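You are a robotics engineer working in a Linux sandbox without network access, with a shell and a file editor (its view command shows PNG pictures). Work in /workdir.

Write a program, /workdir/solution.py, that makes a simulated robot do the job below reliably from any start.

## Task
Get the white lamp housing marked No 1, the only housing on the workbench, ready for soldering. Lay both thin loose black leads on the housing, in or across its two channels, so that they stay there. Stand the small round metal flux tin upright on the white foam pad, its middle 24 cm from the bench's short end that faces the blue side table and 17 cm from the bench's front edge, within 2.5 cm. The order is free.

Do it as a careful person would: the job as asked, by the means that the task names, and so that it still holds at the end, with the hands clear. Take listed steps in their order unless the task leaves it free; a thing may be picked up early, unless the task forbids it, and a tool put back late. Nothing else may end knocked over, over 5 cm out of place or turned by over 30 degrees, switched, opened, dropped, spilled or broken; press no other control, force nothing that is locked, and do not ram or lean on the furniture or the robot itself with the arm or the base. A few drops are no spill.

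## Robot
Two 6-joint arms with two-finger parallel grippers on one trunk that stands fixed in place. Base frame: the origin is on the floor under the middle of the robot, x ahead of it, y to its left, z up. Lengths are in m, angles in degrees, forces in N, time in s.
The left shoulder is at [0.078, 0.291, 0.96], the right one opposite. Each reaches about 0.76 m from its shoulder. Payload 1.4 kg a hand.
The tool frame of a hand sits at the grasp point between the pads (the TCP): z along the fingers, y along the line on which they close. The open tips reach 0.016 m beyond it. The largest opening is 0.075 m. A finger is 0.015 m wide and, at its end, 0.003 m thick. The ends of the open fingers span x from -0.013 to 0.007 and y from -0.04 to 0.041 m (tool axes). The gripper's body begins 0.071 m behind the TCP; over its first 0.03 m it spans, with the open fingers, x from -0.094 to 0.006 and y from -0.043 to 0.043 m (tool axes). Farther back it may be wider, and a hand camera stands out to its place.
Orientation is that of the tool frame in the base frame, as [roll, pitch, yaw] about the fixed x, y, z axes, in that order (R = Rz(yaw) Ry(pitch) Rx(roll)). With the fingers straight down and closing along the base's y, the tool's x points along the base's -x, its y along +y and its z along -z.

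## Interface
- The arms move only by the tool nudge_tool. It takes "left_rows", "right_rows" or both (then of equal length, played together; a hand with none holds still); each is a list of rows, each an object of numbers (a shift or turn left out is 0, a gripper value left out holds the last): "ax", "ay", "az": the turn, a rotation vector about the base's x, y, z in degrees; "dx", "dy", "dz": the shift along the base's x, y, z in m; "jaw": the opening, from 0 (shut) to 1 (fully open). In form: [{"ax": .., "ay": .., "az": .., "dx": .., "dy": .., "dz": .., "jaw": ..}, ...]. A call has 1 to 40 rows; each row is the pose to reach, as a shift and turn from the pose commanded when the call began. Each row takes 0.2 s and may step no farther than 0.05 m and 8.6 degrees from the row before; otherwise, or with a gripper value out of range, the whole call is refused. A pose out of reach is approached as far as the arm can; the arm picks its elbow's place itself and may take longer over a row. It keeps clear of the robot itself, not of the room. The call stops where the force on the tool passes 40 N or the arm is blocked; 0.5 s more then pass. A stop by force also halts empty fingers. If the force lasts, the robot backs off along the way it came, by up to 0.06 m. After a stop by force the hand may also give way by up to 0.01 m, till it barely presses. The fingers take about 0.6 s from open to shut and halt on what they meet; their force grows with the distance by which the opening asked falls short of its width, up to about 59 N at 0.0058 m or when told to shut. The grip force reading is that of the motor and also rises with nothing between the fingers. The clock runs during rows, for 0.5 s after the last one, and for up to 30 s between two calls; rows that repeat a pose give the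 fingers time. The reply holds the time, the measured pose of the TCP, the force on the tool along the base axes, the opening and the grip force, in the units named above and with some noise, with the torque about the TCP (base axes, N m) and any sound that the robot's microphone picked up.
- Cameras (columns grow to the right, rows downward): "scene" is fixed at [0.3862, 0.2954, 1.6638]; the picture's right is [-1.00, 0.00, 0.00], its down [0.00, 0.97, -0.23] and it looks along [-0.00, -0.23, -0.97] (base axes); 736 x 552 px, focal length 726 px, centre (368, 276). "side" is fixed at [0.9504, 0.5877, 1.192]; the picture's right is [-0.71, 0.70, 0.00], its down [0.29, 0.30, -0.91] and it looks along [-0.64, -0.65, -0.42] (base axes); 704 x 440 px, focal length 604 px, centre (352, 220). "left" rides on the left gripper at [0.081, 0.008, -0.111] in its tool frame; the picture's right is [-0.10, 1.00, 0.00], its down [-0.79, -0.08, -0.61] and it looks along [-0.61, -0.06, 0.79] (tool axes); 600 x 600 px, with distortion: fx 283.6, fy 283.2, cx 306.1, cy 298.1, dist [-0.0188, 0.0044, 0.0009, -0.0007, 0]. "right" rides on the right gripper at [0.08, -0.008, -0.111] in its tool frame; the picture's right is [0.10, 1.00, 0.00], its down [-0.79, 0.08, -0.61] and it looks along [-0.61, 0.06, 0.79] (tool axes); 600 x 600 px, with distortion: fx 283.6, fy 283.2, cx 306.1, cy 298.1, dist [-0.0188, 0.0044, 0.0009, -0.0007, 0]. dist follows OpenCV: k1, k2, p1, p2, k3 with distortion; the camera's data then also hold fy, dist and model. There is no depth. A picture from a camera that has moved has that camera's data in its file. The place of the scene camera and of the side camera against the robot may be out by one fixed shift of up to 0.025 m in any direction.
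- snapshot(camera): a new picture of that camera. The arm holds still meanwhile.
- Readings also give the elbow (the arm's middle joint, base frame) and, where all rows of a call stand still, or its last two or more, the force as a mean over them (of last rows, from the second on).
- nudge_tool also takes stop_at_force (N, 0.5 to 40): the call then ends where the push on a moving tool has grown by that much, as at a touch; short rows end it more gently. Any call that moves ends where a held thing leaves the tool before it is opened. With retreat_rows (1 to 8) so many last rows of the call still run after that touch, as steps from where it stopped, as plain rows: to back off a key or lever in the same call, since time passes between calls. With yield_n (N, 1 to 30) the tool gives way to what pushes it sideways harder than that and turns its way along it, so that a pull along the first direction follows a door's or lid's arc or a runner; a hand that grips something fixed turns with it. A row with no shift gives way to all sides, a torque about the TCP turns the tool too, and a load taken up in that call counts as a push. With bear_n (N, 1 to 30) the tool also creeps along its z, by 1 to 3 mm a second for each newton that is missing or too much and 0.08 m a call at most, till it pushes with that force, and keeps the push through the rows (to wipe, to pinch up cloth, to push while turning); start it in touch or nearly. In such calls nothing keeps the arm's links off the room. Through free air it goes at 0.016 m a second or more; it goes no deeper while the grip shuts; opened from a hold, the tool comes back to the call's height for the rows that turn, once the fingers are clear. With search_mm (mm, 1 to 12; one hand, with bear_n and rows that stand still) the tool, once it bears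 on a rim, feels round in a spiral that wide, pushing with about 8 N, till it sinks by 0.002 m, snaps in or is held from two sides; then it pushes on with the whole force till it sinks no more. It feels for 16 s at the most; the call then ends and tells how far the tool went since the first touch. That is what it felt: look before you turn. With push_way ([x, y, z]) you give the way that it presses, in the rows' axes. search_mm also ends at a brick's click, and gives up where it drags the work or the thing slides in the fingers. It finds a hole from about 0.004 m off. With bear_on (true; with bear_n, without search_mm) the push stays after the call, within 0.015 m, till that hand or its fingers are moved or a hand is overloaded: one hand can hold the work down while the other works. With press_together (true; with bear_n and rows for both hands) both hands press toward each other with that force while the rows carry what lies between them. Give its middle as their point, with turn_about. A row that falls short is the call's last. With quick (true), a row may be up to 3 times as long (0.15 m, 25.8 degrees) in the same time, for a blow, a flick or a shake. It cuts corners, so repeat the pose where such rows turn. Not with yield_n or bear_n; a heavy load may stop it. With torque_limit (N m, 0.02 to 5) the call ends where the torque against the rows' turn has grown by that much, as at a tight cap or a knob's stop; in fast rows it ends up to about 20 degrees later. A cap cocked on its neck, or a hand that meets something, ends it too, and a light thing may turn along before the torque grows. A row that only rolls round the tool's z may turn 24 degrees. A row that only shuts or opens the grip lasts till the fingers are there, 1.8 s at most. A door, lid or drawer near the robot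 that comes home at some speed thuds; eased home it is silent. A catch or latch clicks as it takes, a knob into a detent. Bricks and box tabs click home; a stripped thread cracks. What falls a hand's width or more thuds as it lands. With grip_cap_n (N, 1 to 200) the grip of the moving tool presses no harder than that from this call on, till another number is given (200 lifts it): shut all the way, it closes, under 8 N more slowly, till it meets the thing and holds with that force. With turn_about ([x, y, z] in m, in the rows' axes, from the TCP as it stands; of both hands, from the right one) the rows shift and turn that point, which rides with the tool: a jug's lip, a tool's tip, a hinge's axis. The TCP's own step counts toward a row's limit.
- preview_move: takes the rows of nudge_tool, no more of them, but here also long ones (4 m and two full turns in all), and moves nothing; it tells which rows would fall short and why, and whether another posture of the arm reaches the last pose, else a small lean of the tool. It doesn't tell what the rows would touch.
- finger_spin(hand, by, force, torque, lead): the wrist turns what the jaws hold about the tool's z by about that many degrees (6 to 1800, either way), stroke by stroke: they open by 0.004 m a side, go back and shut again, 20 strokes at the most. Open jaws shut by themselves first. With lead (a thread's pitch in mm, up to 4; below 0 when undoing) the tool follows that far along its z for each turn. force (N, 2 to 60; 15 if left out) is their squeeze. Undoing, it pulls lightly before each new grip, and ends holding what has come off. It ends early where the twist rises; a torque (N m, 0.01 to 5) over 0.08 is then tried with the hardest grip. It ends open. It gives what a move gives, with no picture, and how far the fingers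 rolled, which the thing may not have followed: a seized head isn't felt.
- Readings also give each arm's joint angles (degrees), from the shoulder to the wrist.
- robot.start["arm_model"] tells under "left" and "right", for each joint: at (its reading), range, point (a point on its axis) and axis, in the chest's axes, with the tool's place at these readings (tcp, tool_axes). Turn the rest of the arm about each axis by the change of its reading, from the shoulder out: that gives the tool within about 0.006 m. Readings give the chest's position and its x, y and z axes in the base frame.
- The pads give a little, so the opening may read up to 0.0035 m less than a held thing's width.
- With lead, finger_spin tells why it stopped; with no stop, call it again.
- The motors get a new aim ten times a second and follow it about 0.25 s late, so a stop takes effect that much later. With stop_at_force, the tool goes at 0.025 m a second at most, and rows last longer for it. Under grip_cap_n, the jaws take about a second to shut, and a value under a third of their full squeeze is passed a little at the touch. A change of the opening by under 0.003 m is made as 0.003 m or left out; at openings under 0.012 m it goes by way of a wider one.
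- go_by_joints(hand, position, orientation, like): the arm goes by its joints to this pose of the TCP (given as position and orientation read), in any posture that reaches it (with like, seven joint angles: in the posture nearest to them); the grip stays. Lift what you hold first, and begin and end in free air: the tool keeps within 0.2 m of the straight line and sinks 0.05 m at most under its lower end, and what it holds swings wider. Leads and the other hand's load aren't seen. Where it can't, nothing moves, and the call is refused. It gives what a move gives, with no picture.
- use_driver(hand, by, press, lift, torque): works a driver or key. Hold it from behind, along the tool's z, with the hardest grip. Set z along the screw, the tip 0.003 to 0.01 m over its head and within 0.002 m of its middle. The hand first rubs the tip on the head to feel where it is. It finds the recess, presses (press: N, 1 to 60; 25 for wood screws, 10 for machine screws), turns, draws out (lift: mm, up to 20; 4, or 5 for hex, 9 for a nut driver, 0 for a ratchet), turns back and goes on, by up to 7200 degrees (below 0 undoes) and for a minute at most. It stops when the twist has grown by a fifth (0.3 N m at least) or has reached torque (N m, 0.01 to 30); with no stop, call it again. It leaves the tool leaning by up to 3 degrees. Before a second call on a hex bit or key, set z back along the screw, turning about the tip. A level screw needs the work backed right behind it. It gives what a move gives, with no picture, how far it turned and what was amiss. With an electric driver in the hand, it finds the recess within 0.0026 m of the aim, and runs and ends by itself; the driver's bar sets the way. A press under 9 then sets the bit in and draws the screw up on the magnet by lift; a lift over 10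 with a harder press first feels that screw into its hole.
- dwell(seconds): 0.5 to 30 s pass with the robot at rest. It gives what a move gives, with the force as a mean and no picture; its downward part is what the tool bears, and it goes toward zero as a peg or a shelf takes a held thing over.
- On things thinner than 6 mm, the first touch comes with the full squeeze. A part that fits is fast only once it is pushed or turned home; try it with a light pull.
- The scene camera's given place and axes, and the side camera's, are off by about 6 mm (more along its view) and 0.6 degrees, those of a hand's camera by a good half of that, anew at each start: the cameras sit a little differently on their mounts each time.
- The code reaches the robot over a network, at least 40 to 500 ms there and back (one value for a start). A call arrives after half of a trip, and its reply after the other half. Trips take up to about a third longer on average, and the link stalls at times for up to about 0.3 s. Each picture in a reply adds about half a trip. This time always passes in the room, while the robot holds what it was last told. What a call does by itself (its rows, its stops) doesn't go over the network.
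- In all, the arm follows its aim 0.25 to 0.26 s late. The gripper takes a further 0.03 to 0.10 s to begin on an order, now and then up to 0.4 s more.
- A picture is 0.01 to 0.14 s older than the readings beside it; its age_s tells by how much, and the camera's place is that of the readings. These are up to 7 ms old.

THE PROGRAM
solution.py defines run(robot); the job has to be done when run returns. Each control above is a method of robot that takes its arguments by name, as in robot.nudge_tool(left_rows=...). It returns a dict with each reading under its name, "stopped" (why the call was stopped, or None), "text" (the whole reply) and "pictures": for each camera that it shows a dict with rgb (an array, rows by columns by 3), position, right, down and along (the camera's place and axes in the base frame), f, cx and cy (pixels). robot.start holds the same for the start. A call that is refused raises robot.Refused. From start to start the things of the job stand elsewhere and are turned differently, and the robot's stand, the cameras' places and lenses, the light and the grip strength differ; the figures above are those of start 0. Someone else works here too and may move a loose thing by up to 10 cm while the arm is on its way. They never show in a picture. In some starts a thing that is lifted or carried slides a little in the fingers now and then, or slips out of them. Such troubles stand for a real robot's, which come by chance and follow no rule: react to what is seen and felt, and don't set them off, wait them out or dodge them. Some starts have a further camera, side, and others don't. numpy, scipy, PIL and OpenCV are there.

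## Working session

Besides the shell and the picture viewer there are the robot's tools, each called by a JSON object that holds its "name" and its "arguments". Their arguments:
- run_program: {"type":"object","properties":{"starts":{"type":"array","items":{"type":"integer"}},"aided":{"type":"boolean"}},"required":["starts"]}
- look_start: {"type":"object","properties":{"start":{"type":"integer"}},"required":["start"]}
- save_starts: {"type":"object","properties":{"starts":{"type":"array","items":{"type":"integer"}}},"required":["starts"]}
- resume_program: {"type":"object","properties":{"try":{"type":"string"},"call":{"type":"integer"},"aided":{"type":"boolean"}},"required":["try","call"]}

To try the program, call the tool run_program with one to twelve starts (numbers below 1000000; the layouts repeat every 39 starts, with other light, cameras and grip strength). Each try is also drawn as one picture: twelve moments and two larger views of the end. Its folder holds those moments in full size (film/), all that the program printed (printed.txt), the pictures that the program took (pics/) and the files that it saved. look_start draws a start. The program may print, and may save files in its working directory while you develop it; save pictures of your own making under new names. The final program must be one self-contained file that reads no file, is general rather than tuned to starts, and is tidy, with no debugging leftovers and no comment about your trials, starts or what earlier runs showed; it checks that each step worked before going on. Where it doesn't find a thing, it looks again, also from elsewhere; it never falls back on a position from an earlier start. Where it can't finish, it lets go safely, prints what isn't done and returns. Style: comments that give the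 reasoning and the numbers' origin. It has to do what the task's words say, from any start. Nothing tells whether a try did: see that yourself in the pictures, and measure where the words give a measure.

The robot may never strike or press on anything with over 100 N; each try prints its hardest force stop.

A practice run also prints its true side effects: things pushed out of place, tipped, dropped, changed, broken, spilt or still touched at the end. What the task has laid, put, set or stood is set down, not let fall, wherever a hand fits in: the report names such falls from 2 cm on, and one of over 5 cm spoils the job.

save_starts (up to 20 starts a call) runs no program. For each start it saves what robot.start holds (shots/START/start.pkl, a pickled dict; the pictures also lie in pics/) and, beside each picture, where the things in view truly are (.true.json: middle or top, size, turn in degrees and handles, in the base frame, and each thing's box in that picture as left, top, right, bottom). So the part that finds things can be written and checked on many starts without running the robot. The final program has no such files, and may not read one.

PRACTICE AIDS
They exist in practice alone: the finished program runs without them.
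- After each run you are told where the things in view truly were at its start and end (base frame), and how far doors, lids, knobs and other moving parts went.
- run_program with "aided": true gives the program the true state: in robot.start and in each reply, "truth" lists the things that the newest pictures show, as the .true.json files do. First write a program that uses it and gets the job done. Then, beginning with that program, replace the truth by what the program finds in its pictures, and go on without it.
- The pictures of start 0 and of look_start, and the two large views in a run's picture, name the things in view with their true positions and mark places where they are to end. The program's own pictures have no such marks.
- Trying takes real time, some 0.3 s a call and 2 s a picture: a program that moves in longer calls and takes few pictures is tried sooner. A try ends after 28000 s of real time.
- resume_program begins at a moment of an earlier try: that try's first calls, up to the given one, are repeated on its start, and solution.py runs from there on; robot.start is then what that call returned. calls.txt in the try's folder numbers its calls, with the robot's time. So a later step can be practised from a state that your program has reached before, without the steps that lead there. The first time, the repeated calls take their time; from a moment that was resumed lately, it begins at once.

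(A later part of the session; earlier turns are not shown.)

View /workdir/view/a.png

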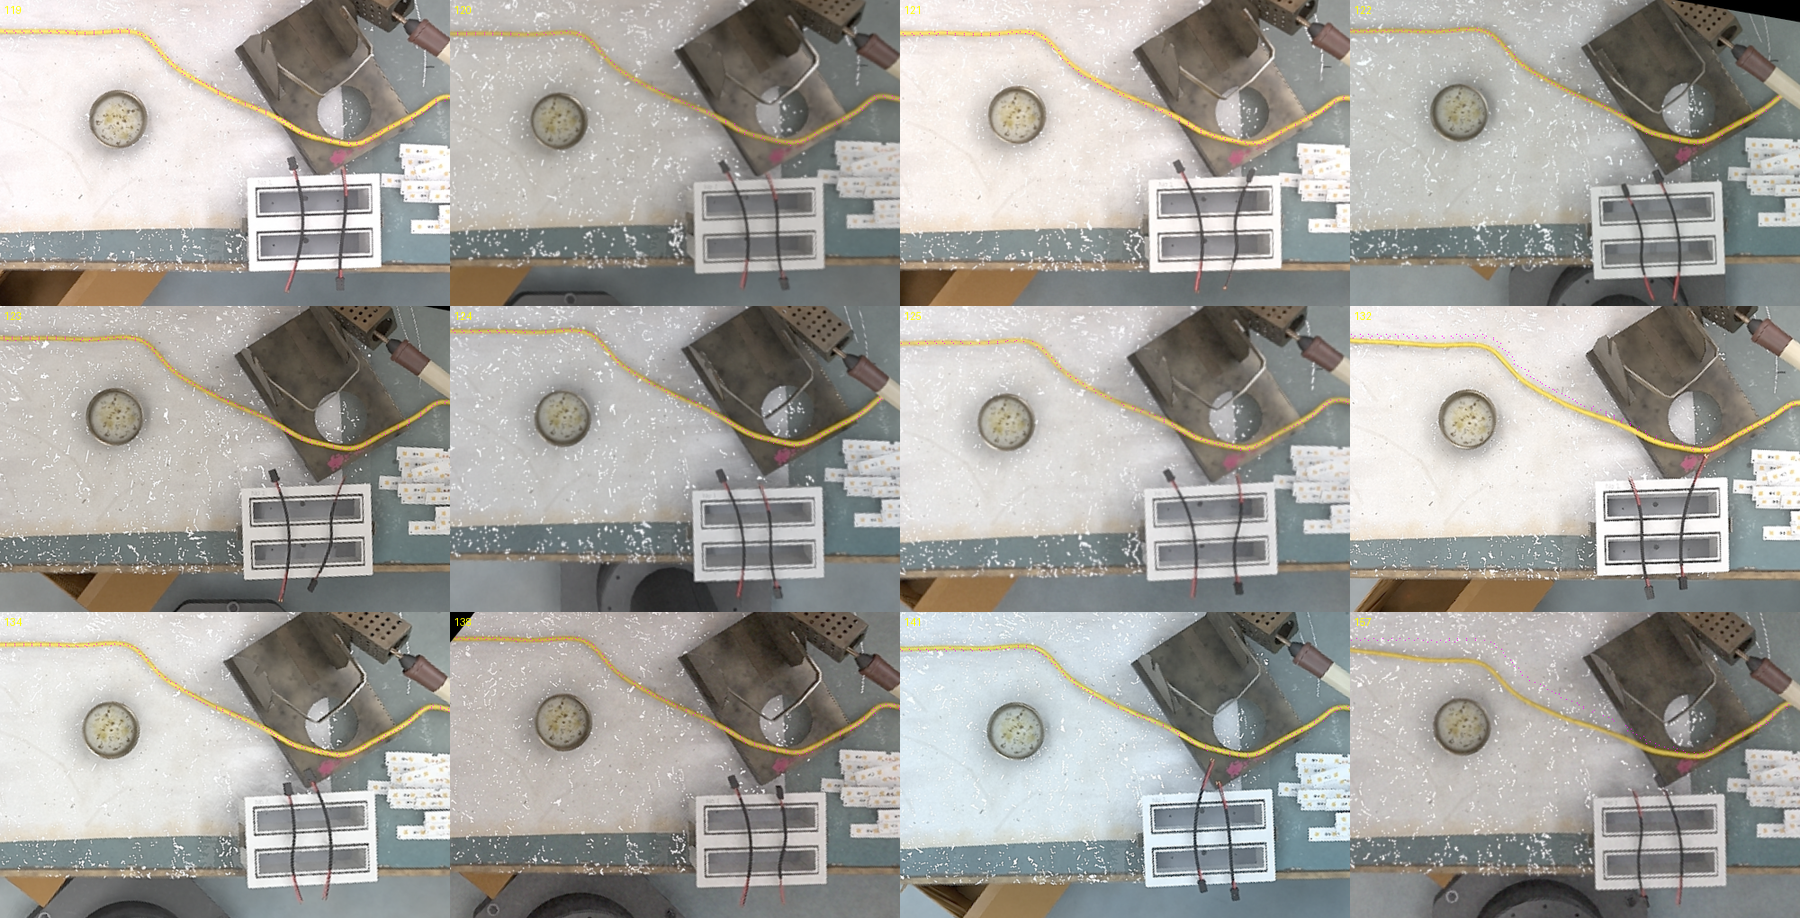

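```bash
cd /workdir; ls; wc -l src/*.py solution.py; cat dev/build.py; cat src/a_base.py
```

```text
dev
pics
runs
shots
solution.py
src
src_v1
src_v2
src_v3
start0
view
   123 src/a_base.py
   106 src/b_see.py
   129 src/c_leads.py
   110 src/d_tin.py
   238 src/e_arm.py
   153 src/f_plan.py
   403 src/g_job.py
    48 src/y_debug.py
  1308 solution.py
  2618 total
import glob,sys,re
final=len(sys.argv)>1
def source(final=False):
    t=''.join(open(f).read() for f in sorted(glob.glob('/workdir/src/[a-%s]_*.py'%('x' if final else 'y'))))
    drop='#D' if final else '#F'
    return ''.join(l.replace('  #F\n','\n') for l in t.splitlines(True) if not l.rstrip().endswith(drop))
if __name__=='__main__':
    t=source(final); open('/workdir/solution.py','w').write(t); compile(t,'s','exec'); print(len(t.splitlines()),'lines')
import contextlib
import itertools

import cv2
import numpy as np
from scipy import ndimage
from scipy.spatial import cKDTree
from scipy.spatial.transform import Rotation

UP = np.array([0.0, 0.0, 1.0])
BENCH_Z = 0.760
PAD_Z = 0.762
LEAD_Z = 0.766
HOUSING_Z = 0.811
LAID_Z = HOUSING_Z + 0.004
FLANGE = np.array([0.0709, 0.0491])
GASKET = np.array([0.0618, 0.0154])
CHANNEL_OFFSET = 0.0226
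WORK_AREA = np.array([[0.25, -0.35], [0.90, 0.58]])


def turn(axis, degrees):
    """Rotation matrices about one axis, for an angle or an array of angles."""
    vector = np.radians(degrees)[..., None] * np.asarray(axis, float)
    return Rotation.from_rotvec(vector.reshape(-1, 3)).as_matrix().reshape(vector.shape + (3,))


def heading(degrees):
    angle = np.radians(degrees)
    return np.stack([np.cos(angle), np.sin(angle), 0 * angle], -1)


def bearing(vector):
    return np.degrees(np.arctan2(vector[..., 1], vector[..., 0]))


def at_height(xy, z):
    xy = np.asarray(xy, float)[..., :2]
    return np.concatenate([xy, np.broadcast_to(z, xy.shape[:-1])[..., None]], -1)


def polyline(corners, step=0.004):
    corners = np.asarray(corners, float)
    return np.vstack([np.linspace(a, b, int(np.linalg.norm(b - a) / step) + 2)
                      for a, b in zip(corners, corners[1:])])


def climb(score, start, spread, rounds=14, size=300):
    """Maximise score (rows of parameters -> values) by sampling round the best rows so far."""
    rng = np.random.default_rng(0)
    spread = np.asarray(spread, float)
    best = start + spread * rng.normal(size=(4 * size, len(spread)))
    values = score(best)
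    for k in range(rounds):
        keep = np.argsort(-values)[:size // 10]
        best, values = best[keep], values[keep]
        a, b, c = best[rng.integers(len(best), size=(3, size))]
        trial = a + 0.6 * (b - c) + 0.3 * 0.8 ** k * spread * rng.normal(size=a.shape)
        best, values = np.vstack([best, trial]), np.r_[values, score(trial)]
    return best[values.argmax()], values.max()


class View:
    """One picture with the geometry of its camera."""

    def __init__(self, picture, shift=0.0):
        self.rgb = picture["rgb"].astype(np.float32)
        self.position = np.array(picture["position"]) + shift
        self.axes = np.array([picture["right"], picture["down"], picture["along"]])
        self.focal = np.array([picture["f"], picture.get("fy", picture["f"])])
        self.centre = np.array([picture["cx"], picture["cy"]])
        self.dist = picture.get("dist", np.zeros(5))
        self.hidden = np.zeros(self.rgb.shape[:2], np.float32)

    def project(self, points):
        local = (points - self.position) @ self.axes.T
        depth = np.maximum(local[..., 2], 1e-3)
        x, y = np.clip(local[..., 0] / depth, -2, 2), np.clip(local[..., 1] / depth, -2, 2)
        k1, k2, p1, p2, k3 = self.dist
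        r2 = x * x + y * y
        gain = 1 + r2 * (k1 + r2 * (k2 + r2 * k3))
        return self.centre + self.focal * np.stack([x * gain + 2 * p1 * x * y + p2 * (r2 + 2 * x * x),
                                                    y * gain + p1 * (r2 + 2 * y * y) + 2 * p2 * x * y], -1)

    def outline(self, points):
        """A mask of the picture's part that a convex body with these points covers."""
        return cv2.fillConvexPoly(np.zeros_like(self.hidden), cv2.convexHull(np.int32(self.project(points))), 1.0)

    def shade(self, blur=0.6):
        """Log brightness, in which contrasts don't depend on the light."""
        return np.log(cv2.GaussianBlur(self.rgb.mean(2), (0, 0), blur) + 10)


def lookup(image, pixels, outside=0.0):
    """Bilinear samples of an image at an array of (column, row) pairs."""
    grid = pixels.reshape(-1, pixels.shape[-2], 2).astype(np.float32)
    values = cv2.remap(image, grid, None, cv2.INTER_LINEAR, borderValue=(outside,) * 4)
    return values.reshape(pixels.shape[:-1] + image.shape[2:])


class Chart:
    """A view redrawn from straight above on a level plane: rows along x, columns along y."""

    def __init__(self, view, z, area=WORK_AREA, pitch=0.001):
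        self.low, self.pitch, self.z = np.asarray(area[0])[:2], pitch, z
        axes = [np.arange(area[0][k], area[1][k], pitch) for k in (0, 1)]
        self.xy = np.stack(np.meshgrid(*axes, indexing="ij"), -1)
        pixels = view.project(at_height(self.xy, z))
        self.rgb = lookup(view.rgb, pixels)
        self.seen = lookup(view.hidden, pixels, 1.0) < 0.01
        self.matt = cv2.morphologyEx(self.rgb, cv2.MORPH_OPEN, self.disc(0.003))
        bright = self.matt[self.seen] if self.seen.any() else np.ones((1, 3))
        self.white = np.median(bright[bright[:, 1] >= np.percentile(bright[:, 1], 85)], axis=0)

    def disc(self, radius):
        return cv2.getStructuringElement(cv2.MORPH_ELLIPSE, (2 * round(radius / self.pitch) + 1,) * 2)

    def tone(self, image):
        """Log colour against the white of the pad, free of exposure and colour cast."""
        return np.log((image + 8) / (self.white + 8)).astype(np.float32)

    def at(self, image, points):
        return lookup(image.astype(np.float32), ((points[..., :2] - self.low) / self.pitch)[..., ::-1])
```

```bash
cd /workdir; cat src/b_see.py src/c_leads.py
```

```text
def find_bench(view):
    """The front corner at the short end, and the directions from it into the bench."""
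    chart = Chart(view, BENCH_Z)
    tone = cv2.GaussianBlur(chart.tone(chart.matt), (0, 0), 1.0)
    brown = np.where(chart.seen & (tone[..., 1] < -0.35), tone[..., 0] - tone[..., 2], np.nan)
    middle = WORK_AREA.mean(0)
    depth, run = np.arange(-0.33, 0.0, 0.001), np.arange(-0.46, 0.46, 0.002)

    def strip(angle):
        grid = middle + depth[:, None, None] * heading(angle)[:2] + run[:, None] * heading(angle + 90)[:2]
        band = chart.at(brown, grid)
        ridge = band - np.maximum(np.roll(band, 9, 0), np.roll(band, -9, 0))
        return np.clip(np.nan_to_num(ridge), 0, 0.25) / 0.25, grid

    angle = max(np.arange(-15.0, 15.1, 1.0), key=lambda a: strip(a)[0].sum(1).max())
    angle = max(angle + np.arange(-0.75, 0.8, 0.25), key=lambda a: strip(a)[0].sum(1).max())
    ridge, grid = strip(angle)
    row = ndimage.gaussian_filter1d(ridge.sum(1), 2).argmax()
    if ridge[row].sum() * 0.002 < 0.10:
        return None
    inward, along = heading(angle)[:2], heading(angle + 90)[:2]
    band = grid[row] + np.arange(0.008, 0.14, 0.002)[:, None, None] * inward
    colour = chart.at(tone, band)
    plain = (chart.at(chart.seen, band) > 0.99)
    pad = ndimage.binary_opening(plain & (colour[..., 1] > -0.3), np.ones((15, 40)))
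    if not pad.any():
        return None
    pad = ndimage.binary_dilation(pad, iterations=3)
    plain &= ~pad
    glint = chart.at(cv2.blur(np.float32(chart.tone(chart.rgb)[..., 1] - tone[..., 1] > 0.3), (2, 2)), band)

    def step(values, width):
        """What each place along the edge has just before it, less what it has just after."""
        kernel = np.r_[np.ones(width), 0, -np.ones(width)] / width
        return ndimage.correlate1d(values, kernel, axis=min(1, values.ndim - 1))

    usable = ndimage.minimum_filter1d(plain, 7, axis=1)
    count = usable.sum(0) + 10
    change = np.linalg.norm(step(np.stack([colour[..., 1], 4 * (colour[..., 0] - colour[..., 1]),
                                           4 * (colour[..., 2] - colour[..., 1])], -1), 3), axis=-1)
    cues = np.array([(np.minimum(change / 0.3, 1) * usable).sum(0) / count,
                     np.clip(step((glint * plain).sum(0) / (plain.sum(0) + 10), 8) / 0.1, 0, 1),
                     np.clip(step(ridge[row - 2:row + 3].max(0), 12) / 0.7, 0, 1)])
    pad_end = np.flatnonzero(pad.any(0))[-1]
    total = cues.sum(0) * (run > run[pad_end] - 0.01) * (usable.sum(0) > 8)
    column = total.argmax()
    D('  bench', cues[:, column], ridge[row].sum() * 0.002, angle, np.where(np.abs(run-run[column])>0.015,total,0).max())  #D
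    if total[column] < 0.8:
        return None
    return grid[row, column] - 0.0045 * inward, inward, -along


def housing_pattern(a, b):
    """Log brightness of the housing's top at a along it and b across; nan beside it."""
    local = np.abs(np.stack([a, np.abs(b) - CHANNEL_OFFSET], -1))
    value = np.where((local < GASKET + 0.001).all(-1), -1.0, 0.0)
    return np.where((np.abs(a) < FLANGE[0]) & (np.abs(b) < FLANGE[1]), value, np.nan)


def placed(points, poses):
    """Model points under many poses: rows of x, y, z, yaw and two tilts (degrees)."""
    R = Rotation.from_euler("zxy", poses[:, 3:6], degrees=True).as_matrix()
    return poses[:, None, :3] + points @ R.transpose(0, 2, 1)


def find_housing(view, area=WORK_AREA, tilt=0.0, expected=None):
    """The middle of the housing's top as x, y, z, yaw of its long side and two tilts."""
    chart = Chart(view, HOUSING_Z, area, 0.002)
    tone = np.clip(chart.tone(chart.rgb)[..., 1], -0.8, -0.2) + 0.5
    tone = np.where(chart.seen, tone, 0).astype(np.float32)
    u, v = np.meshgrid(*[np.arange(-44, 45) * chart.pitch] * 2, indexing="ij")
    best = (-1.0,)
    for yaw in range(0, 180, 5):
        c, s = heading(yaw)[:2]
        pattern = housing_pattern(u * c + v * s, v * c - u * s)
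        kernel = np.nan_to_num(pattern - np.nanmean(pattern))
        match = cv2.filter2D(tone, -1, kernel / np.abs(kernel).sum(), borderType=cv2.BORDER_CONSTANT)
        best = max(best, (match.max(), yaw, match.argmax()))
    guesses = [np.r_[chart.xy.reshape(-1, 2)[best[2]], HOUSING_Z, best[1], 0, 0], expected]

    def frame(half, grow, offsets=(CHANNEL_OFFSET, -CHANNEL_OFFSET)):
        t, one = np.linspace(-0.8, 0.8, 9), np.ones(9)
        side = np.vstack([np.c_[t * half[0], one * (half[1] + grow)], np.c_[one * (half[0] + grow), t * half[1]]])
        return at_height(np.vstack([sign * side + [0, offset] for offset in offsets for sign in (1, -1)]), 0.0)

    def fit(pairs, blur, start, spread):
        light, dark = (np.vstack(points) for points in zip(*pairs))
        shade = view.shade(blur)

        def score(poses):
            a, b = (lookup(shade, view.project(placed(points, poses))) for points in (light, dark))
            return np.tanh(2 * (a - b)).mean(1)

        return climb(score, start, spread, size=200)

    broad = [(frame(GASKET, 0.004), frame(GASKET, -0.006)), (frame(FLANGE, -0.002, [0]), frame(FLANGE, 0.002, [0]))]
    fine = [(frame(GASKET, 0.003), frame(GASKET, 0)), (frame(GASKET, -0.0022), frame(GASKET, 0)),
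            (frame(GASKET, -0.0022), frame(GASKET, -0.005))]
    spread = np.array([0.004, 0.004, 0.012, 2.0, tilt, tilt])
    rough = [fit(broad, 2.0, guess, spread)[0] for guess in guesses if guess is not None]
    pose, value = max((fit(broad + fine, 0.6, pose, spread * [0.4, 0.4, 0.7, 0.5, 0.5, 0.5]) for pose in rough),
                      key=lambda found: found[1])
    D('  housing', pose, best[0], value)  #D
    return pose if value > 0.3 else None


LEAD_LENGTH = 0.14


def find_cable(view, area=WORK_AREA):
    """Points of the iron's yellow cable."""
    chart = Chart(view, LEAD_Z, area, 0.002)
    tone = chart.tone(chart.rgb)
    yellow = (tone[..., 1] - tone[..., 2] > 0.55) & (tone[..., 0] - tone[..., 1] < 0.3) & (tone[..., 1] > -0.7)
    broad = cv2.dilate(cv2.erode(np.uint8(yellow), chart.disc(0.008)), chart.disc(0.014))
    return at_height(chart.xy[yellow & chart.seen & (broad == 0)], LEAD_Z)


def trace(chart, ridge, middle, yaw, bend):
    """Follow a dark line from a rough arc to both of its ends; gives its points, or None."""
    run, aside = np.arange(-0.13, 0.131, 0.002), np.arange(-0.04, 0.0401, 0.001)
    arc = middle + run[:, None] * heading(yaw)[:2] + (bend * run ** 2 / 2)[:, None] * heading(yaw + 90)[:2]
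    grid = arc[:, None] + aside[:, None] * heading(yaw + 90)[:2]
    gain = chart.at(ridge, grid) - 0.3
    centre = len(run) // 2
    halves = []
    for part in (gain[centre:], gain[centre::-1]):
        total, choices = np.zeros(len(aside)), []
        for row in part[::-1]:
            options = np.stack([np.zeros_like(total), np.roll(total, 1) - 0.25, total, np.roll(total, -1) - 0.25])
            choices.append(options.argmax(0))
            total = row + options.max(0)
        halves.append((total, choices[::-1]))
    first = np.argmax(halves[0][0] + halves[1][0] - 100 * (np.abs(aside) > 0.005))
    cells = []
    for sign, (_, choices) in zip((1, -1), halves):
        column = first
        for k, choice in enumerate(choices):
            cells.append((centre + sign * k, column))
            if choice[column] == 0:
                break
            column = (column + choice[column] - 2) % len(aside)
    rows, columns = np.array(sorted(set(cells))).T
    if len(rows) < 10:
        return None
    offset = np.polyval(np.polyfit(run[rows], aside[columns], 4), run[rows])
    return arc[rows] + offset[:, None] * heading(yaw + 90)[:2]


def dark_lines(chart, darkness=0.55):
    """How much each place looks like a thin black line on a lighter ground, from 0 to 1."""
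    green = cv2.GaussianBlur(chart.tone(chart.matt)[..., 1], (0, 0), 0.7)
    ground = cv2.morphologyEx(green, cv2.MORPH_CLOSE, chart.disc(0.007))
    ridge = np.clip((ground - green - 0.15) / 0.45, 0, 1) * np.clip((-darkness - green) / 0.3, 0, 1)
    return ridge * (ground > -1.15) * ndimage.binary_erosion(chart.seen, iterations=3)


def new_lines(chart, before):
    """How much each place looks like a thin line that an earlier chart doesn't have, from 0 to 1."""
    darker = cv2.GaussianBlur((before.tone(before.matt) - chart.tone(chart.matt))[..., 1], (0, 0), 0.7).clip(0)
    return np.clip((darker - cv2.morphologyEx(darker, cv2.MORPH_OPEN, chart.disc(0.007)) - 0.1) / 0.3, 0, 1)


def find_leads(chart, ridge, faint, yaws=range(0, 180, 5), cover=0.8):
    """Centre lines of the leads, the clearest first: spotted on the map ridge, traced on the map faint."""
    D.ridge = chart, ridge.copy()  #D
    ridge, run, leads = ridge.copy(), np.linspace(-0.05, 0.05, 26), []
    for _ in range(4):
        broad, seeds = cv2.dilate(ridge, chart.disc(0.002)), chart.xy[::2, ::2][ridge[::2, ::2] > 0.5]
        if not len(seeds):
            break
        best = (0.0,)
        for yaw, bend in itertools.product(yaws, (-6, -3, 0, 3, 6)):
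            shape = run[:, None] * heading(yaw)[:2] + (bend * run ** 2 / 2)[:, None] * heading(yaw + 90)[:2]
            share = chart.at(broad, seeds[:, None] + shape).mean(1)
            best = max(best, (share.max(), share.argmax(), yaw, bend))
        D('  lead candidate', best[0], seeds[best[1]])  #D
        line = trace(chart, faint, seeds[best[1]], *best[2:]) if best[0] > cover else None
        if line is None:
            break
        D('    strength', 'length', np.linalg.norm(line[-1] - line[0]))  #D
        if 0.075 < np.linalg.norm(line[-1] - line[0]) < 0.19:
            leads.append(at_height(line, chart.z))
        near = np.zeros(ridge.shape, np.uint8)
        cv2.polylines(near, [np.int32((line - chart.low)[:, ::-1] / chart.pitch)], False, 1, 9)
        ridge[near > 0] = ridge[near > 0].clip(max=0.4)
    return leads


def track_lead(view, line, about, aside, lengthwise):
    """How far a lead lies from its expected line, judged mostly near its point about; None if it isn't there."""
    weight = 0.3 + np.exp(-(np.linalg.norm(line - about, axis=1) / 0.03) ** 2)
    line = raised(view, line, about[2])
    chart = Chart(view, about[2], [about - 0.16, about + 0.16])
    ridge, seen = dark_lines(chart, 0.4), ndimage.binary_erosion(chart.seen, iterations=5)
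    along, across = heading(bearing(line[-1] - line[0]) + np.array([0.0, 90.0]))
    a, b, twist = options(np.linspace(-lengthwise, lengthwise, 13), np.linspace(-aside, aside, 61), range(-10, 11, 2))
    shifts = a[:, None] * along + b[:, None] * across
    lines = about + shifts[:, None] + (line - about) @ turn(UP, twist).transpose(0, 2, 1)
    match = chart.at(np.where(seen, cv2.GaussianBlur(ridge, (0, 0), 1.5), 0.4), lines) @ weight / weight.sum()
    best = (match - 50 * (shifts ** 2).sum(1)).argmax()
    visible = weight * chart.at(seen, lines[best][None])[0] / weight.sum()
    found = chart.at(cv2.dilate(ridge, chart.disc(0.005)), lines[best][None])[0]
    D('  track', a[best], b[best], twist[best], 'seen', visible.sum(), 'cover', found @ visible / (visible.sum() + 1e-9))  #D
    D.line = lines[best]  #D
    return shifts[best] if visible.sum() > 0.25 and found @ visible > 0.55 * visible.sum() else None


def held_end(view, tip, toward):
    """The end of a held lead on the side of the hand's camera; None unless it stands out against the pad."""
    chart = Chart(view, tip[2], [tip - 0.16, tip + 0.16])
    ridge, run = dark_lines(chart, 0.4), np.linspace(0.008, 0.03, 12)[:, None]
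    yaws = bearing(toward) + np.arange(-35, 36, 2.5)
    yaw = yaws[chart.at(ridge, tip + run * heading(yaws)[:, None]).mean(1).argmax()]
    line = trace(chart, ridge, (tip + 0.02 * heading(yaw))[:2], yaw, 0)
    if line is None:
        return None
    beyond = line[-1] + np.linspace(0.004, 0.012, 5)[:, None] * heading(bearing(line[-1] - line[-8]))[:2]
    clear = chart.at(chart.seen * (chart.tone(chart.matt)[..., 1] > -0.5), beyond[None])
    D.line = at_height(line, tip[2])  #D
    return at_height(line[-1], tip[2]) if clear.min() > 0.9 else None


def within(pose, half, points, margin=0.0):
    """Which points lie over a rectangle with these half sides."""
    local = (points[..., :2] - pose[:2]) @ turn(UP, pose[3])[:2, :2]
    return (np.abs(local) < half + margin).all(-1)


def raised(view, points, height):
    """Where the rays from the camera through the points pass the level height."""
    rays = points - view.position
    return view.position + rays * ((height - view.position[2]) / rays[..., 2])[..., None]
```

```bash
cd /workdir; cat src/d_tin.py src/e_arm.py
```

```text
PLATE = np.array([0.087, 0.0605])
PLATE_Z = 0.772
STAND_RODS = [
    (0.004, [(0.051, -0.038, 0.83), (-0.003, -0.038, 0.83), (-0.012, -0.004, 0.83), (-0.014, 0.03, 0.83), (0.05, 0.05, 0.815)]),
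    (0.006, [(0.011, 0.051, 0.772), (0.063, 0.052, 0.845), (0.085, 0.051, 0.772), (0.045, 0.051, 0.80)]),
    (0.006, [(0.008, -0.041, 0.772), (0.053, -0.041, 0.855), (0.085, -0.041, 0.772), (0.045, -0.041, 0.80)]),
    (0.024, [(0.031, -0.066, 0.862), (0.098, -0.050, 0.82)]),
    (0.013, [(0.013, -0.068, 0.86), (-0.009, -0.074, 0.863), (-0.097, -0.105, 0.876), (-0.125, -0.112, 0.879)]),
    (0.004, [(-0.125, -0.112, 0.875), (-0.097, -0.113, 0.80), (-0.087, -0.11, 0.77)])]
TIN_RADIUS, TIN_HEIGHT, FLUX_DEPTH = 0.031, 0.023, 0.011


def find_stand(view, bench):
    """The soldering stand's pose, from its dark, warm-coloured plate and the iron's cream handle."""
    chart = Chart(view, PLATE_Z, pitch=0.002)
    tone = chart.tone(cv2.GaussianBlur(view.rgb, (0, 0), 1.0))
    warm = tone[..., 0] - tone[..., 2]
    dark = np.float32((warm > 0.0) & (tone[..., 1] < -0.8) | (tone[..., 1] < -1.4)) * (1 - view.hidden)
    cream = np.float32((warm > 0.1) & (warm < 0.55) & (tone[..., 1] > -0.6))
    corners = np.array([[1, 1], [1, -1], [-1, -1], [-1, 1], [1, 1]])
    parts = [(1.0, dark, at_height(polyline(corners * (PLATE - 0.005), 0.01), PLATE_Z)),
             (-1.0, dark, at_height(polyline(corners * (PLATE + 0.006), 0.01), PLATE_Z)),
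             (0.4, dark, polyline(STAND_RODS[3][1])),
             (0.4, cream, polyline([(-0.04, -0.085, 0.868), (-0.09, -0.102, 0.875)]))]
    mass = cv2.blur(lookup(dark, view.project(at_height(chart.xy, PLATE_Z))), (50, 50))
    mass *= on_bench(bench, chart.xy, 0.08) * cv2.dilate(np.float32(chart.tone(chart.matt)[..., 1] > -0.3), chart.disc(0.08))

    def score(rows):
        poses = np.c_[rows[:, :2], 0 * rows[:, 2], rows[:, 2], 0 * rows[:, :2]]
        return sum(weight * lookup(image, view.project(placed(points, poses))).mean(1) for weight, image, points in parts)

    middle = chart.xy.reshape(-1, 2)[mass.argmax()]
    pose, value = max((climb(score, np.r_[middle, yaw], [0.025, 0.025, 25], size=150) for yaw in range(0, 360, 60)),
                      key=lambda found: found[1])
    D('  stand', pose, value)  #D
    return np.r_[pose[:2], 0, pose[2], 0, 0] if value > 1.0 else None


def on_bench(bench, points, margin):
    corner, inward, along = bench
    return ((points[..., :2] - corner) @ inward > margin) & ((points[..., :2] - corner) @ along > margin)


def fit_tin(view, guess, spread, wary=False):
    """Pose of the tin's rim near a guess, from the bright rim, the flux's edge and the foot."""
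    radial = heading(np.arange(0, 360, 6.0))
    eye = Rotation.from_euler("xy", guess[4:], degrees=True).inv().apply(view.position - guess[:3])

    def flanks(radius, depth, width):
        """Points on a circle of the tin, and beside it as the camera sees it: inside and outside."""
        circle = radius * radial - depth * UP
        normal = np.cross(np.cross(UP, radial), eye - circle)
        normal *= width / np.linalg.norm(normal, axis=1, keepdims=True)
        return circle, circle - normal, circle + normal

    toward = eye / max(eye[2], 0.001)
    near = radial @ toward > 0.15 * np.linalg.norm(toward[:2]) + 0.05
    lip = flanks(TIN_RADIUS, 0.001, 0.0023)
    flux = flanks(TIN_RADIUS - 0.0033, FLUX_DEPTH, 0.0015)
    open_to_view = np.linalg.norm((flux[1] - flux[1][:, 2:] * toward)[:, :2], axis=1) < TIN_RADIUS - 0.003
    foot = flanks(TIN_RADIUS - 0.002, TIN_HEIGHT, 0.0015)
    groups = [*lip, flux[1][open_to_view], flux[2][open_to_view], foot[1][near], foot[2][near]]
    points, cuts = np.vstack(groups), np.cumsum([len(group) for group in groups])[:-1]
    shade = view.shade()

    def score(poses):
        values = lookup(shade, view.project(placed(points, poses)))
        top, inner, outer, paste, wall, side, ground = np.split(values, cuts, axis=1)
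        terms = [np.maximum(top - inner, 0), np.abs(top - outer), paste - wall, 0.6 * np.abs(side - ground)]
        change = poses - guess
        unlikely = ((np.hypot(change[:, 4], change[:, 5]) - 5).clip(0) / 5) ** 2 + (change[:, 2] / 0.02) ** 2
        rough = np.hstack([np.abs(np.diff(ring, axis=1)) for ring in (top, inner, wall)])
        return np.tanh(3 * np.hstack(terms)).mean(1) - wary * np.tanh(3 * rough).mean(1) - 0.04 * unlikely

    return climb(score, guess, spread, rounds=18)


def find_tin(view, area, rim_height, least=1.2):
    """The rim's middle: a pale, yellowish disc inside a darker ring that fits the tin's outline."""
    chart = Chart(view, PAD_Z + TIN_HEIGHT, area, 0.002)
    tone = chart.tone(cv2.GaussianBlur(chart.matt, (0, 0), 0.7))
    yellow, light = tone[..., 1] - tone[..., 2], tone[..., 1]
    flux = np.clip((yellow + 0.03) / 0.15, 0, 1) * (yellow < 0.6) * (tone[..., 0] - light < 0.13) * (light > -1.05)
    flux = cv2.blur(np.float32(flux * chart.seen), (15, 15))
    pale, dark = cv2.blur(light, (4, 4)), cv2.erode(light, chart.disc(0.004))
    ring = [np.clip(chart.at(pale, chart.xy + 0.018 * way) - chart.at(dark, chart.xy + 0.031 * way), -0.1, 0.3) / 0.3
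            for way in heading(np.arange(0, 360, 22.5))[:, :2]]
    promise = np.mean(ring, axis=0) * np.sqrt(np.maximum(flux, 0))
    found = []
    for _ in range(5):
        middle = chart.xy.reshape(-1, 2)[promise.argmax()]
        if promise.max() > 0.2:
            pose, value = fit_tin(view, np.r_[middle, rim_height(middle), 0, 0, 0], [0.004, 0.004, 0, 0, 0, 0])
            found.append((value + promise.max(), pose[:3]))
            D('  tin candidate', pose[:2], value, promise.max()) if value + promise.max() > 1.1 else 0  #D
        promise[np.linalg.norm(chart.xy - middle, axis=-1) < 0.03] = 0
    value, rim = max(found, key=lambda f: f[0], default=(0, None))
    return rim if value > least else None


def sight_tin(view, rim):
    """The tin's pose as a hand's camera sees it near the surveyed place, and how well it fits."""
    places = [rim, find_tin(view, [rim[:2] - 0.09, rim[:2] + 0.09], lambda xy: rim[2], 0.0)]
    found = []
    for place, tilt in itertools.product(places, [np.zeros(3), *(15 * heading(np.arange(0, 360, 60.0)))]):
        if place is not None:
            found.append(fit_tin(view, np.r_[place + 0.005 * UP * tilt.any(), 0, tilt[:2]], [0.008] * 3 + [0, 3, 3], True))
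    return fit_tin(view, max(found, key=lambda fit: fit[1])[0], [0.003] * 3 + [0, 2, 2])


TIP = np.array([0.006, 0.0, 0.016])
CAMERA = np.array([0.081, 0.0, -0.111])
FULL_OPENING = 0.075
HELD = (0.0007, 0.0075)
FINGER_Z = np.array([-0.06, -0.04, -0.016, 0.0, 0.014, 0.016])
FINGER_THICK = np.array([0.030, 0.0205, 0.0099, 0.0058, 0.0036, 0.003])
FINGER_BACK = np.array([-0.094, -0.07, -0.042, -0.024, -0.008, -0.007])
FINGER_RELIEF = np.array([0.009, 0.0066, 0.0033, 0.0015, 0.0006, 0.0005])
HAND_BOXES = [((-0.098, -0.045, -0.085), (0.006, 0.045, -0.058)), ((-0.098, -0.03, -0.19), (-0.014, 0.03, -0.085)),
              ((-0.014, -0.012, -0.116), (0.07, 0.012, -0.106)), ((0.067, -0.022, -0.126), (0.096, 0.022, -0.096))]
JOINT_LAG = np.array([0.22, 0.85, 0.5, 0.35, 0.25, 0.27])
ELBOW, WRIST = 2, 3


class Setback(Exception):
    """A step didn't go as planned; the hand withdraws and the bench is surveyed afresh."""


def attitude(yaw, lean):
    """Fingers down, their ends swung by lean toward the heading yaw, closing level across it."""
    return turn(UP, yaw) @ turn([0, 1, 0], -np.asarray(lean, float)) @ np.diag([-1.0, 1.0, -1.0])


def rotvec(matrices):
    return Rotation.from_matrix(matrices).as_rotvec()


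def box(low, high, step):
    sides = [np.linspace(a, b, int((b - a) / step) + 2) for a, b in zip(low, high)]
    points = np.stack(np.meshgrid(*sides), -1).reshape(-1, 3)
    return points[((points == low) | (points == high)).any(1)]


def finger_points(opening):
    """Surface points of one finger in the tool frame; the other is its mirror image in y."""
    points = []
    for z in np.linspace(0.016, -0.06, 13):
        thick, back = np.interp(z, FINGER_Z, FINGER_THICK), np.interp(z, FINGER_Z, FINGER_BACK)
        points.append(polyline([(TIP[0], opening / 2, z), (TIP[0], opening / 2 + thick, z),
                                (back, opening / 2 + thick, z), (back, opening / 2, z)], 0.009))
    return np.unique(np.vstack(points), axis=0)


def hand_points(opening):
    """Surface points of the whole hand, from the fingertip."""
    finger = finger_points(opening)
    return np.vstack([finger, finger * [1, -1, 1]] + [box(*corners, 0.016) for corners in HAND_BOXES]) - TIP


def descent(J, error):
    """Damped least-squares joint steps in degrees; each row of J is one joint's effect."""
    return np.degrees(np.linalg.solve(J @ J.transpose(0, 2, 1) + 2e-5 * np.eye(6), J @ error[..., None]))[..., 0]


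class Chain:
    """Kinematics of one arm up to the fingertip, for many postures at a time."""

    def __init__(self, start, name):
        model, chest, axes = start["arm_model"][name], np.array(start["chest position"]), np.array(start["chest axes"])
        self.used = np.diff(model["range"])[:, 0] > 0
        self.zero, self.range = np.array(model["at"])[self.used], np.array(model["range"])[self.used]
        self.points = chest + np.array(model["point"])[self.used] @ axes
        self.axes = np.array(model["axis"])[self.used] @ axes
        self.axes /= np.linalg.norm(self.axes, axis=1, keepdims=True)
        self.R = Rotation.from_matrix((np.array(model["tool_axes"]) @ axes).T).as_matrix()
        self.tip = chest + np.array(model["tcp"]) @ axes + self.R @ TIP

    def forward(self, q, joints=False):
        R, shift, points, axes = np.tile(np.eye(3), (len(q), 1, 1)), np.zeros((len(q), 3)), [], []
        for point, axis, angle in zip(self.points, self.axes, (q - self.zero).T):
            points.append(R @ point + shift)
            axes.append(R @ axis)
            R = R @ turn(axis, angle)
            shift = points[-1] - R @ point
        pose = R @ self.tip + shift, R @ self.R
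        return pose + (np.stack(points, 1), np.stack(axes, 1)) if joints else pose

    def limits(self, q, spare):
        low, high = self.range[:, 0] + spare + 0 * q, self.range[:, 1] - spare + 0 * q
        if spare:
            low[:, ELBOW] = 24 + 3 * spare
            high[:, WRIST] = np.minimum(high[:, WRIST], 78 - spare + 0.4 * (q[:, ELBOW] - 40).clip(0))
        return low, high

    def solve(self, tips, Rs, seed=None, spare=3.0):
        """Joint angles for the poses, kept spare degrees inside their ranges, and which poses they reach."""
        tips, Rs = np.reshape(tips, (-1, 3)), np.reshape(Rs, (-1, 3, 3))
        q = np.zeros((len(tips), 6)) + (self.zero * [0, 1, 1, 1, 1, 0] if seed is None else seed)
        q = np.clip(q, *self.limits(q, spare))
        for _ in range(30):
            tip, R, points, axes = self.forward(q, True)
            error = np.hstack([tips - tip, 0.06 * rotvec(Rs @ R.transpose(0, 2, 1))])
            J = np.concatenate([np.cross(axes, tip[:, None] - points), 0.06 * axes], 2)
            step = descent(J, error)
            low, high = self.limits(q, spare)
            held = (q <= low) & (step < 0) | (q >= high) & (step > 0)
            if held.any():
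                step = descent(J * ~held[..., None], error)
            largest = np.abs(step).max(1, keepdims=True)
            q = np.clip(q + step * 25 / np.maximum(largest, 25), low, high)
            if largest.max() < 0.005:
                break
        return q, np.linalg.norm(error, axis=1) < 0.0005

    def line(self, q, tip, R=None, pace=0.02):
        """Postures that take the fingertip from the posture q straight to a pose."""
        (tip0,), (R0,) = self.forward(q[None])
        swing = np.zeros(3) if R is None else rotvec(R @ R0.T)
        count = int(max(np.linalg.norm(tip - tip0) / pace, np.linalg.norm(swing) / 0.1)) + 1
        share = np.linspace(0, 1, count + 1)[1:, None]
        return self.solve(tip0 + share * (tip - tip0), Rotation.from_rotvec(share * swing).as_matrix() @ R0, q)[0]

    def sweep(self, q, goal, pace):
        """Postures evenly between two others; unlike a straight line, they keep within the joints' ranges."""
        tips, Rs = self.forward(np.linspace(q, goal, 9))
        length = np.linalg.norm(np.diff(tips, axis=0), axis=1).sum()
        swing = np.linalg.norm(rotvec(Rs[1:] @ Rs[:-1].transpose(0, 2, 1)), axis=1).sum()
        return np.linspace(q, goal, int(max(length / pace, swing / 0.11)) + 2)[1:]


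class Hand:
    def __init__(self, robot, name):
        self.robot, self.name, self.chain = robot, name, Chain(robot.start, name)
        self.mount, self.bias = np.zeros(3), np.zeros(3)
        self.load = self.grasp = None
        self.tried = []
        self.note(robot.start)
        self.aim = self.q
        side = np.sign(self.chain.points[0, 1])
        self.rest = self.chain.solve(self.chain.points[0] + [0.16, 0.24 * side, 0.08], attitude(52.0 * side, 0.0))[0][0]

    def note(self, reply):
        self.R = Rotation.from_euler("xyz", reply[self.name + "_orientation"], degrees=True).as_matrix()
        self.tip = reply[self.name + "_position"] + self.R @ TIP - self.bias
        self.opening = reply[self.name + "_opening"]
        self.q = self.chain.solve(self.tip, self.R, np.array(reply[self.name + "_joint angles"])[self.chain.used], 0)[0][0]

    def correct(self, bias):
        """Take an offset out of all positions that the arm reads."""
        self.bias, self.tip = self.bias + bias, self.tip - bias
        self.chain.points, self.chain.tip = self.chain.points - bias, self.chain.tip - bias

    def parked(self):
        return np.abs(self.q - self.rest).max() < 6

    def send(self, aims, jaw=None):
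        """Play joint aims as rows."""
        aims = np.vstack([self.chain.sweep(a, b, 0.045) for a, b in zip(np.vstack([self.aim, aims]), aims)])
        for first in range(0, len(aims), 40):
            part = aims[first:first + 40]
            tips, Rs = self.chain.forward(np.vstack([self.aim, part]))
            tcp = tips - Rs @ TIP
            moves = np.hstack([tcp[1:] - tcp[0], np.degrees(rotvec(Rs[1:] @ Rs[0].T))])
            rows = [dict(zip(("dx", "dy", "dz", "ax", "ay", "az"), move)) for move in moves.tolist()]
            if jaw is not None:
                rows = [dict(row, jaw=jaw / FULL_OPENING) for row in rows]
            self.aim, before = part[-1], self.aim
            try:
                self.play(rows)
            except self.robot.Refused as why:
                self.aim = before
                raise Setback(f"a move was refused: {why}")

    def play(self, rows):
        reply = self.robot.nudge_tool(**{self.name + "_rows": rows})
        self.note(reply)
        D.moved(self, self.chain.forward(self.aim[None])[0][0], reply)  #D
        if reply["stopped"]:
            self.aim = self.q
        if self.load is not None and self.opening < HELD[0]:
            self.load = None
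            raise Setback("the thing slipped from the fingers")
        if reply["stopped"]:
            raise Setback(reply["stopped"])

    def follow(self, path, jaw=None):
        """Move through free air along postures."""
        aims, lead = [], self.aim - self.q
        for step, q in zip(np.diff(np.vstack([self.q, path]), axis=0), path):
            lead = np.where(np.abs(step) > 0.04, JOINT_LAG * np.sign(step), lead)
            aims.append(q + lead)
        self.send(np.array(aims), jaw)
        self.aim = self.aim + 0.5 * (self.q - path[-1]).clip(-2, 2)
        D('       miss', ((self.tip - self.chain.forward(path[-1:])[0][0]) * 1000).round(), 'elbow', round(self.q[2]), round(self.q[3]))  #D
        if np.linalg.norm(self.tip - self.chain.forward(path[-1:])[0][0]) > 0.035:
            raise Setback("the hand didn't get where it was sent")

    def move(self, tip, R=None, jaw=None, pace=0.02):
        self.follow(self.chain.line(self.q, tip, R, pace), jaw)

    def grip(self, opening):
        self.play([{"jaw": opening / FULL_OPENING}])

    def touch_down(self, floor):
        """Sink in 5 mm steps till two of them together gain under 3.5 mm; False if floor comes first."""
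        q, tip, R, heights = self.q, self.tip, self.R, []
        while self.tip[2] > floor and tip[2] > floor - 0.02:
            tip = tip - 0.005 * UP
            goal = self.chain.solve(tip, R, q)[0][0]
            self.send((goal + JOINT_LAG * np.sign(goal - q))[None])
            q = goal
            heights.append(self.tip[2])
            if len(heights) > 2 and heights[-3] - heights[-1] < 0.0035:
                return True
        return False

    def ease(self):
        """Take the push off what the hand touches."""
        self.send(self.q[None])

    def view(self):
        view = View(self.robot.snapshot(camera=self.name)["pictures"][self.name], -self.R @ self.mount - self.bias)
        finger = finger_points(self.opening)
        for points in (finger, finger * [1, -1, 1], box(*HAND_BOXES[0], 0.02) * [1, 1.3, 1], box(*HAND_BOXES[1], 0.02)):
            view.hidden = np.maximum(view.hidden, view.outline(self.tip + (points - TIP) @ self.R.T))
        return view

    def calibrate(self, shots):
        """Find how far the camera sits from its stated place, by the outline of the open fingers."""
        z, half, edge, inward = np.linspace(0.014, -0.035, 12), FULL_OPENING / 2, [], []
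        for side in (-1, 1):
            edge += [np.c_[0 * z + TIP[0], side * (half + np.interp(z, FINGER_Z, FINGER_THICK)), z],
                     np.c_[np.interp(z, FINGER_Z, FINGER_BACK), side * (half + np.interp(z, FINGER_Z, FINGER_RELIEF)), z],
                     [(TIP[0], side * (half + 0.0017), 0.0167)] * 3]
            inward += [[(0, -side, 0)] * len(z), [(0, side, 0)] * len(z), [(-0.7, 0, -0.7)] * 3]
        edge, inward = np.vstack(edge) - TIP, 0.0007 * np.vstack(inward)
        shots = [(view, np.log(cv2.GaussianBlur(view.rgb, (0, 0), 1.0) + 10), tip, R) for view, tip, R in shots]

        def score(shifts):
            total = 0
            for view, colour, tip, R in shots:
                a, b = (lookup(colour, view.project(tip + (edge + way * inward + shifts[:, None]) @ R.T)) for way in (1, -1))
                total = total + np.tanh(2 * np.abs(a - b).mean(-1)).mean(1)
            return total

        self.mount = climb(score, np.zeros(3), [0.0035] * 3)[0]
```

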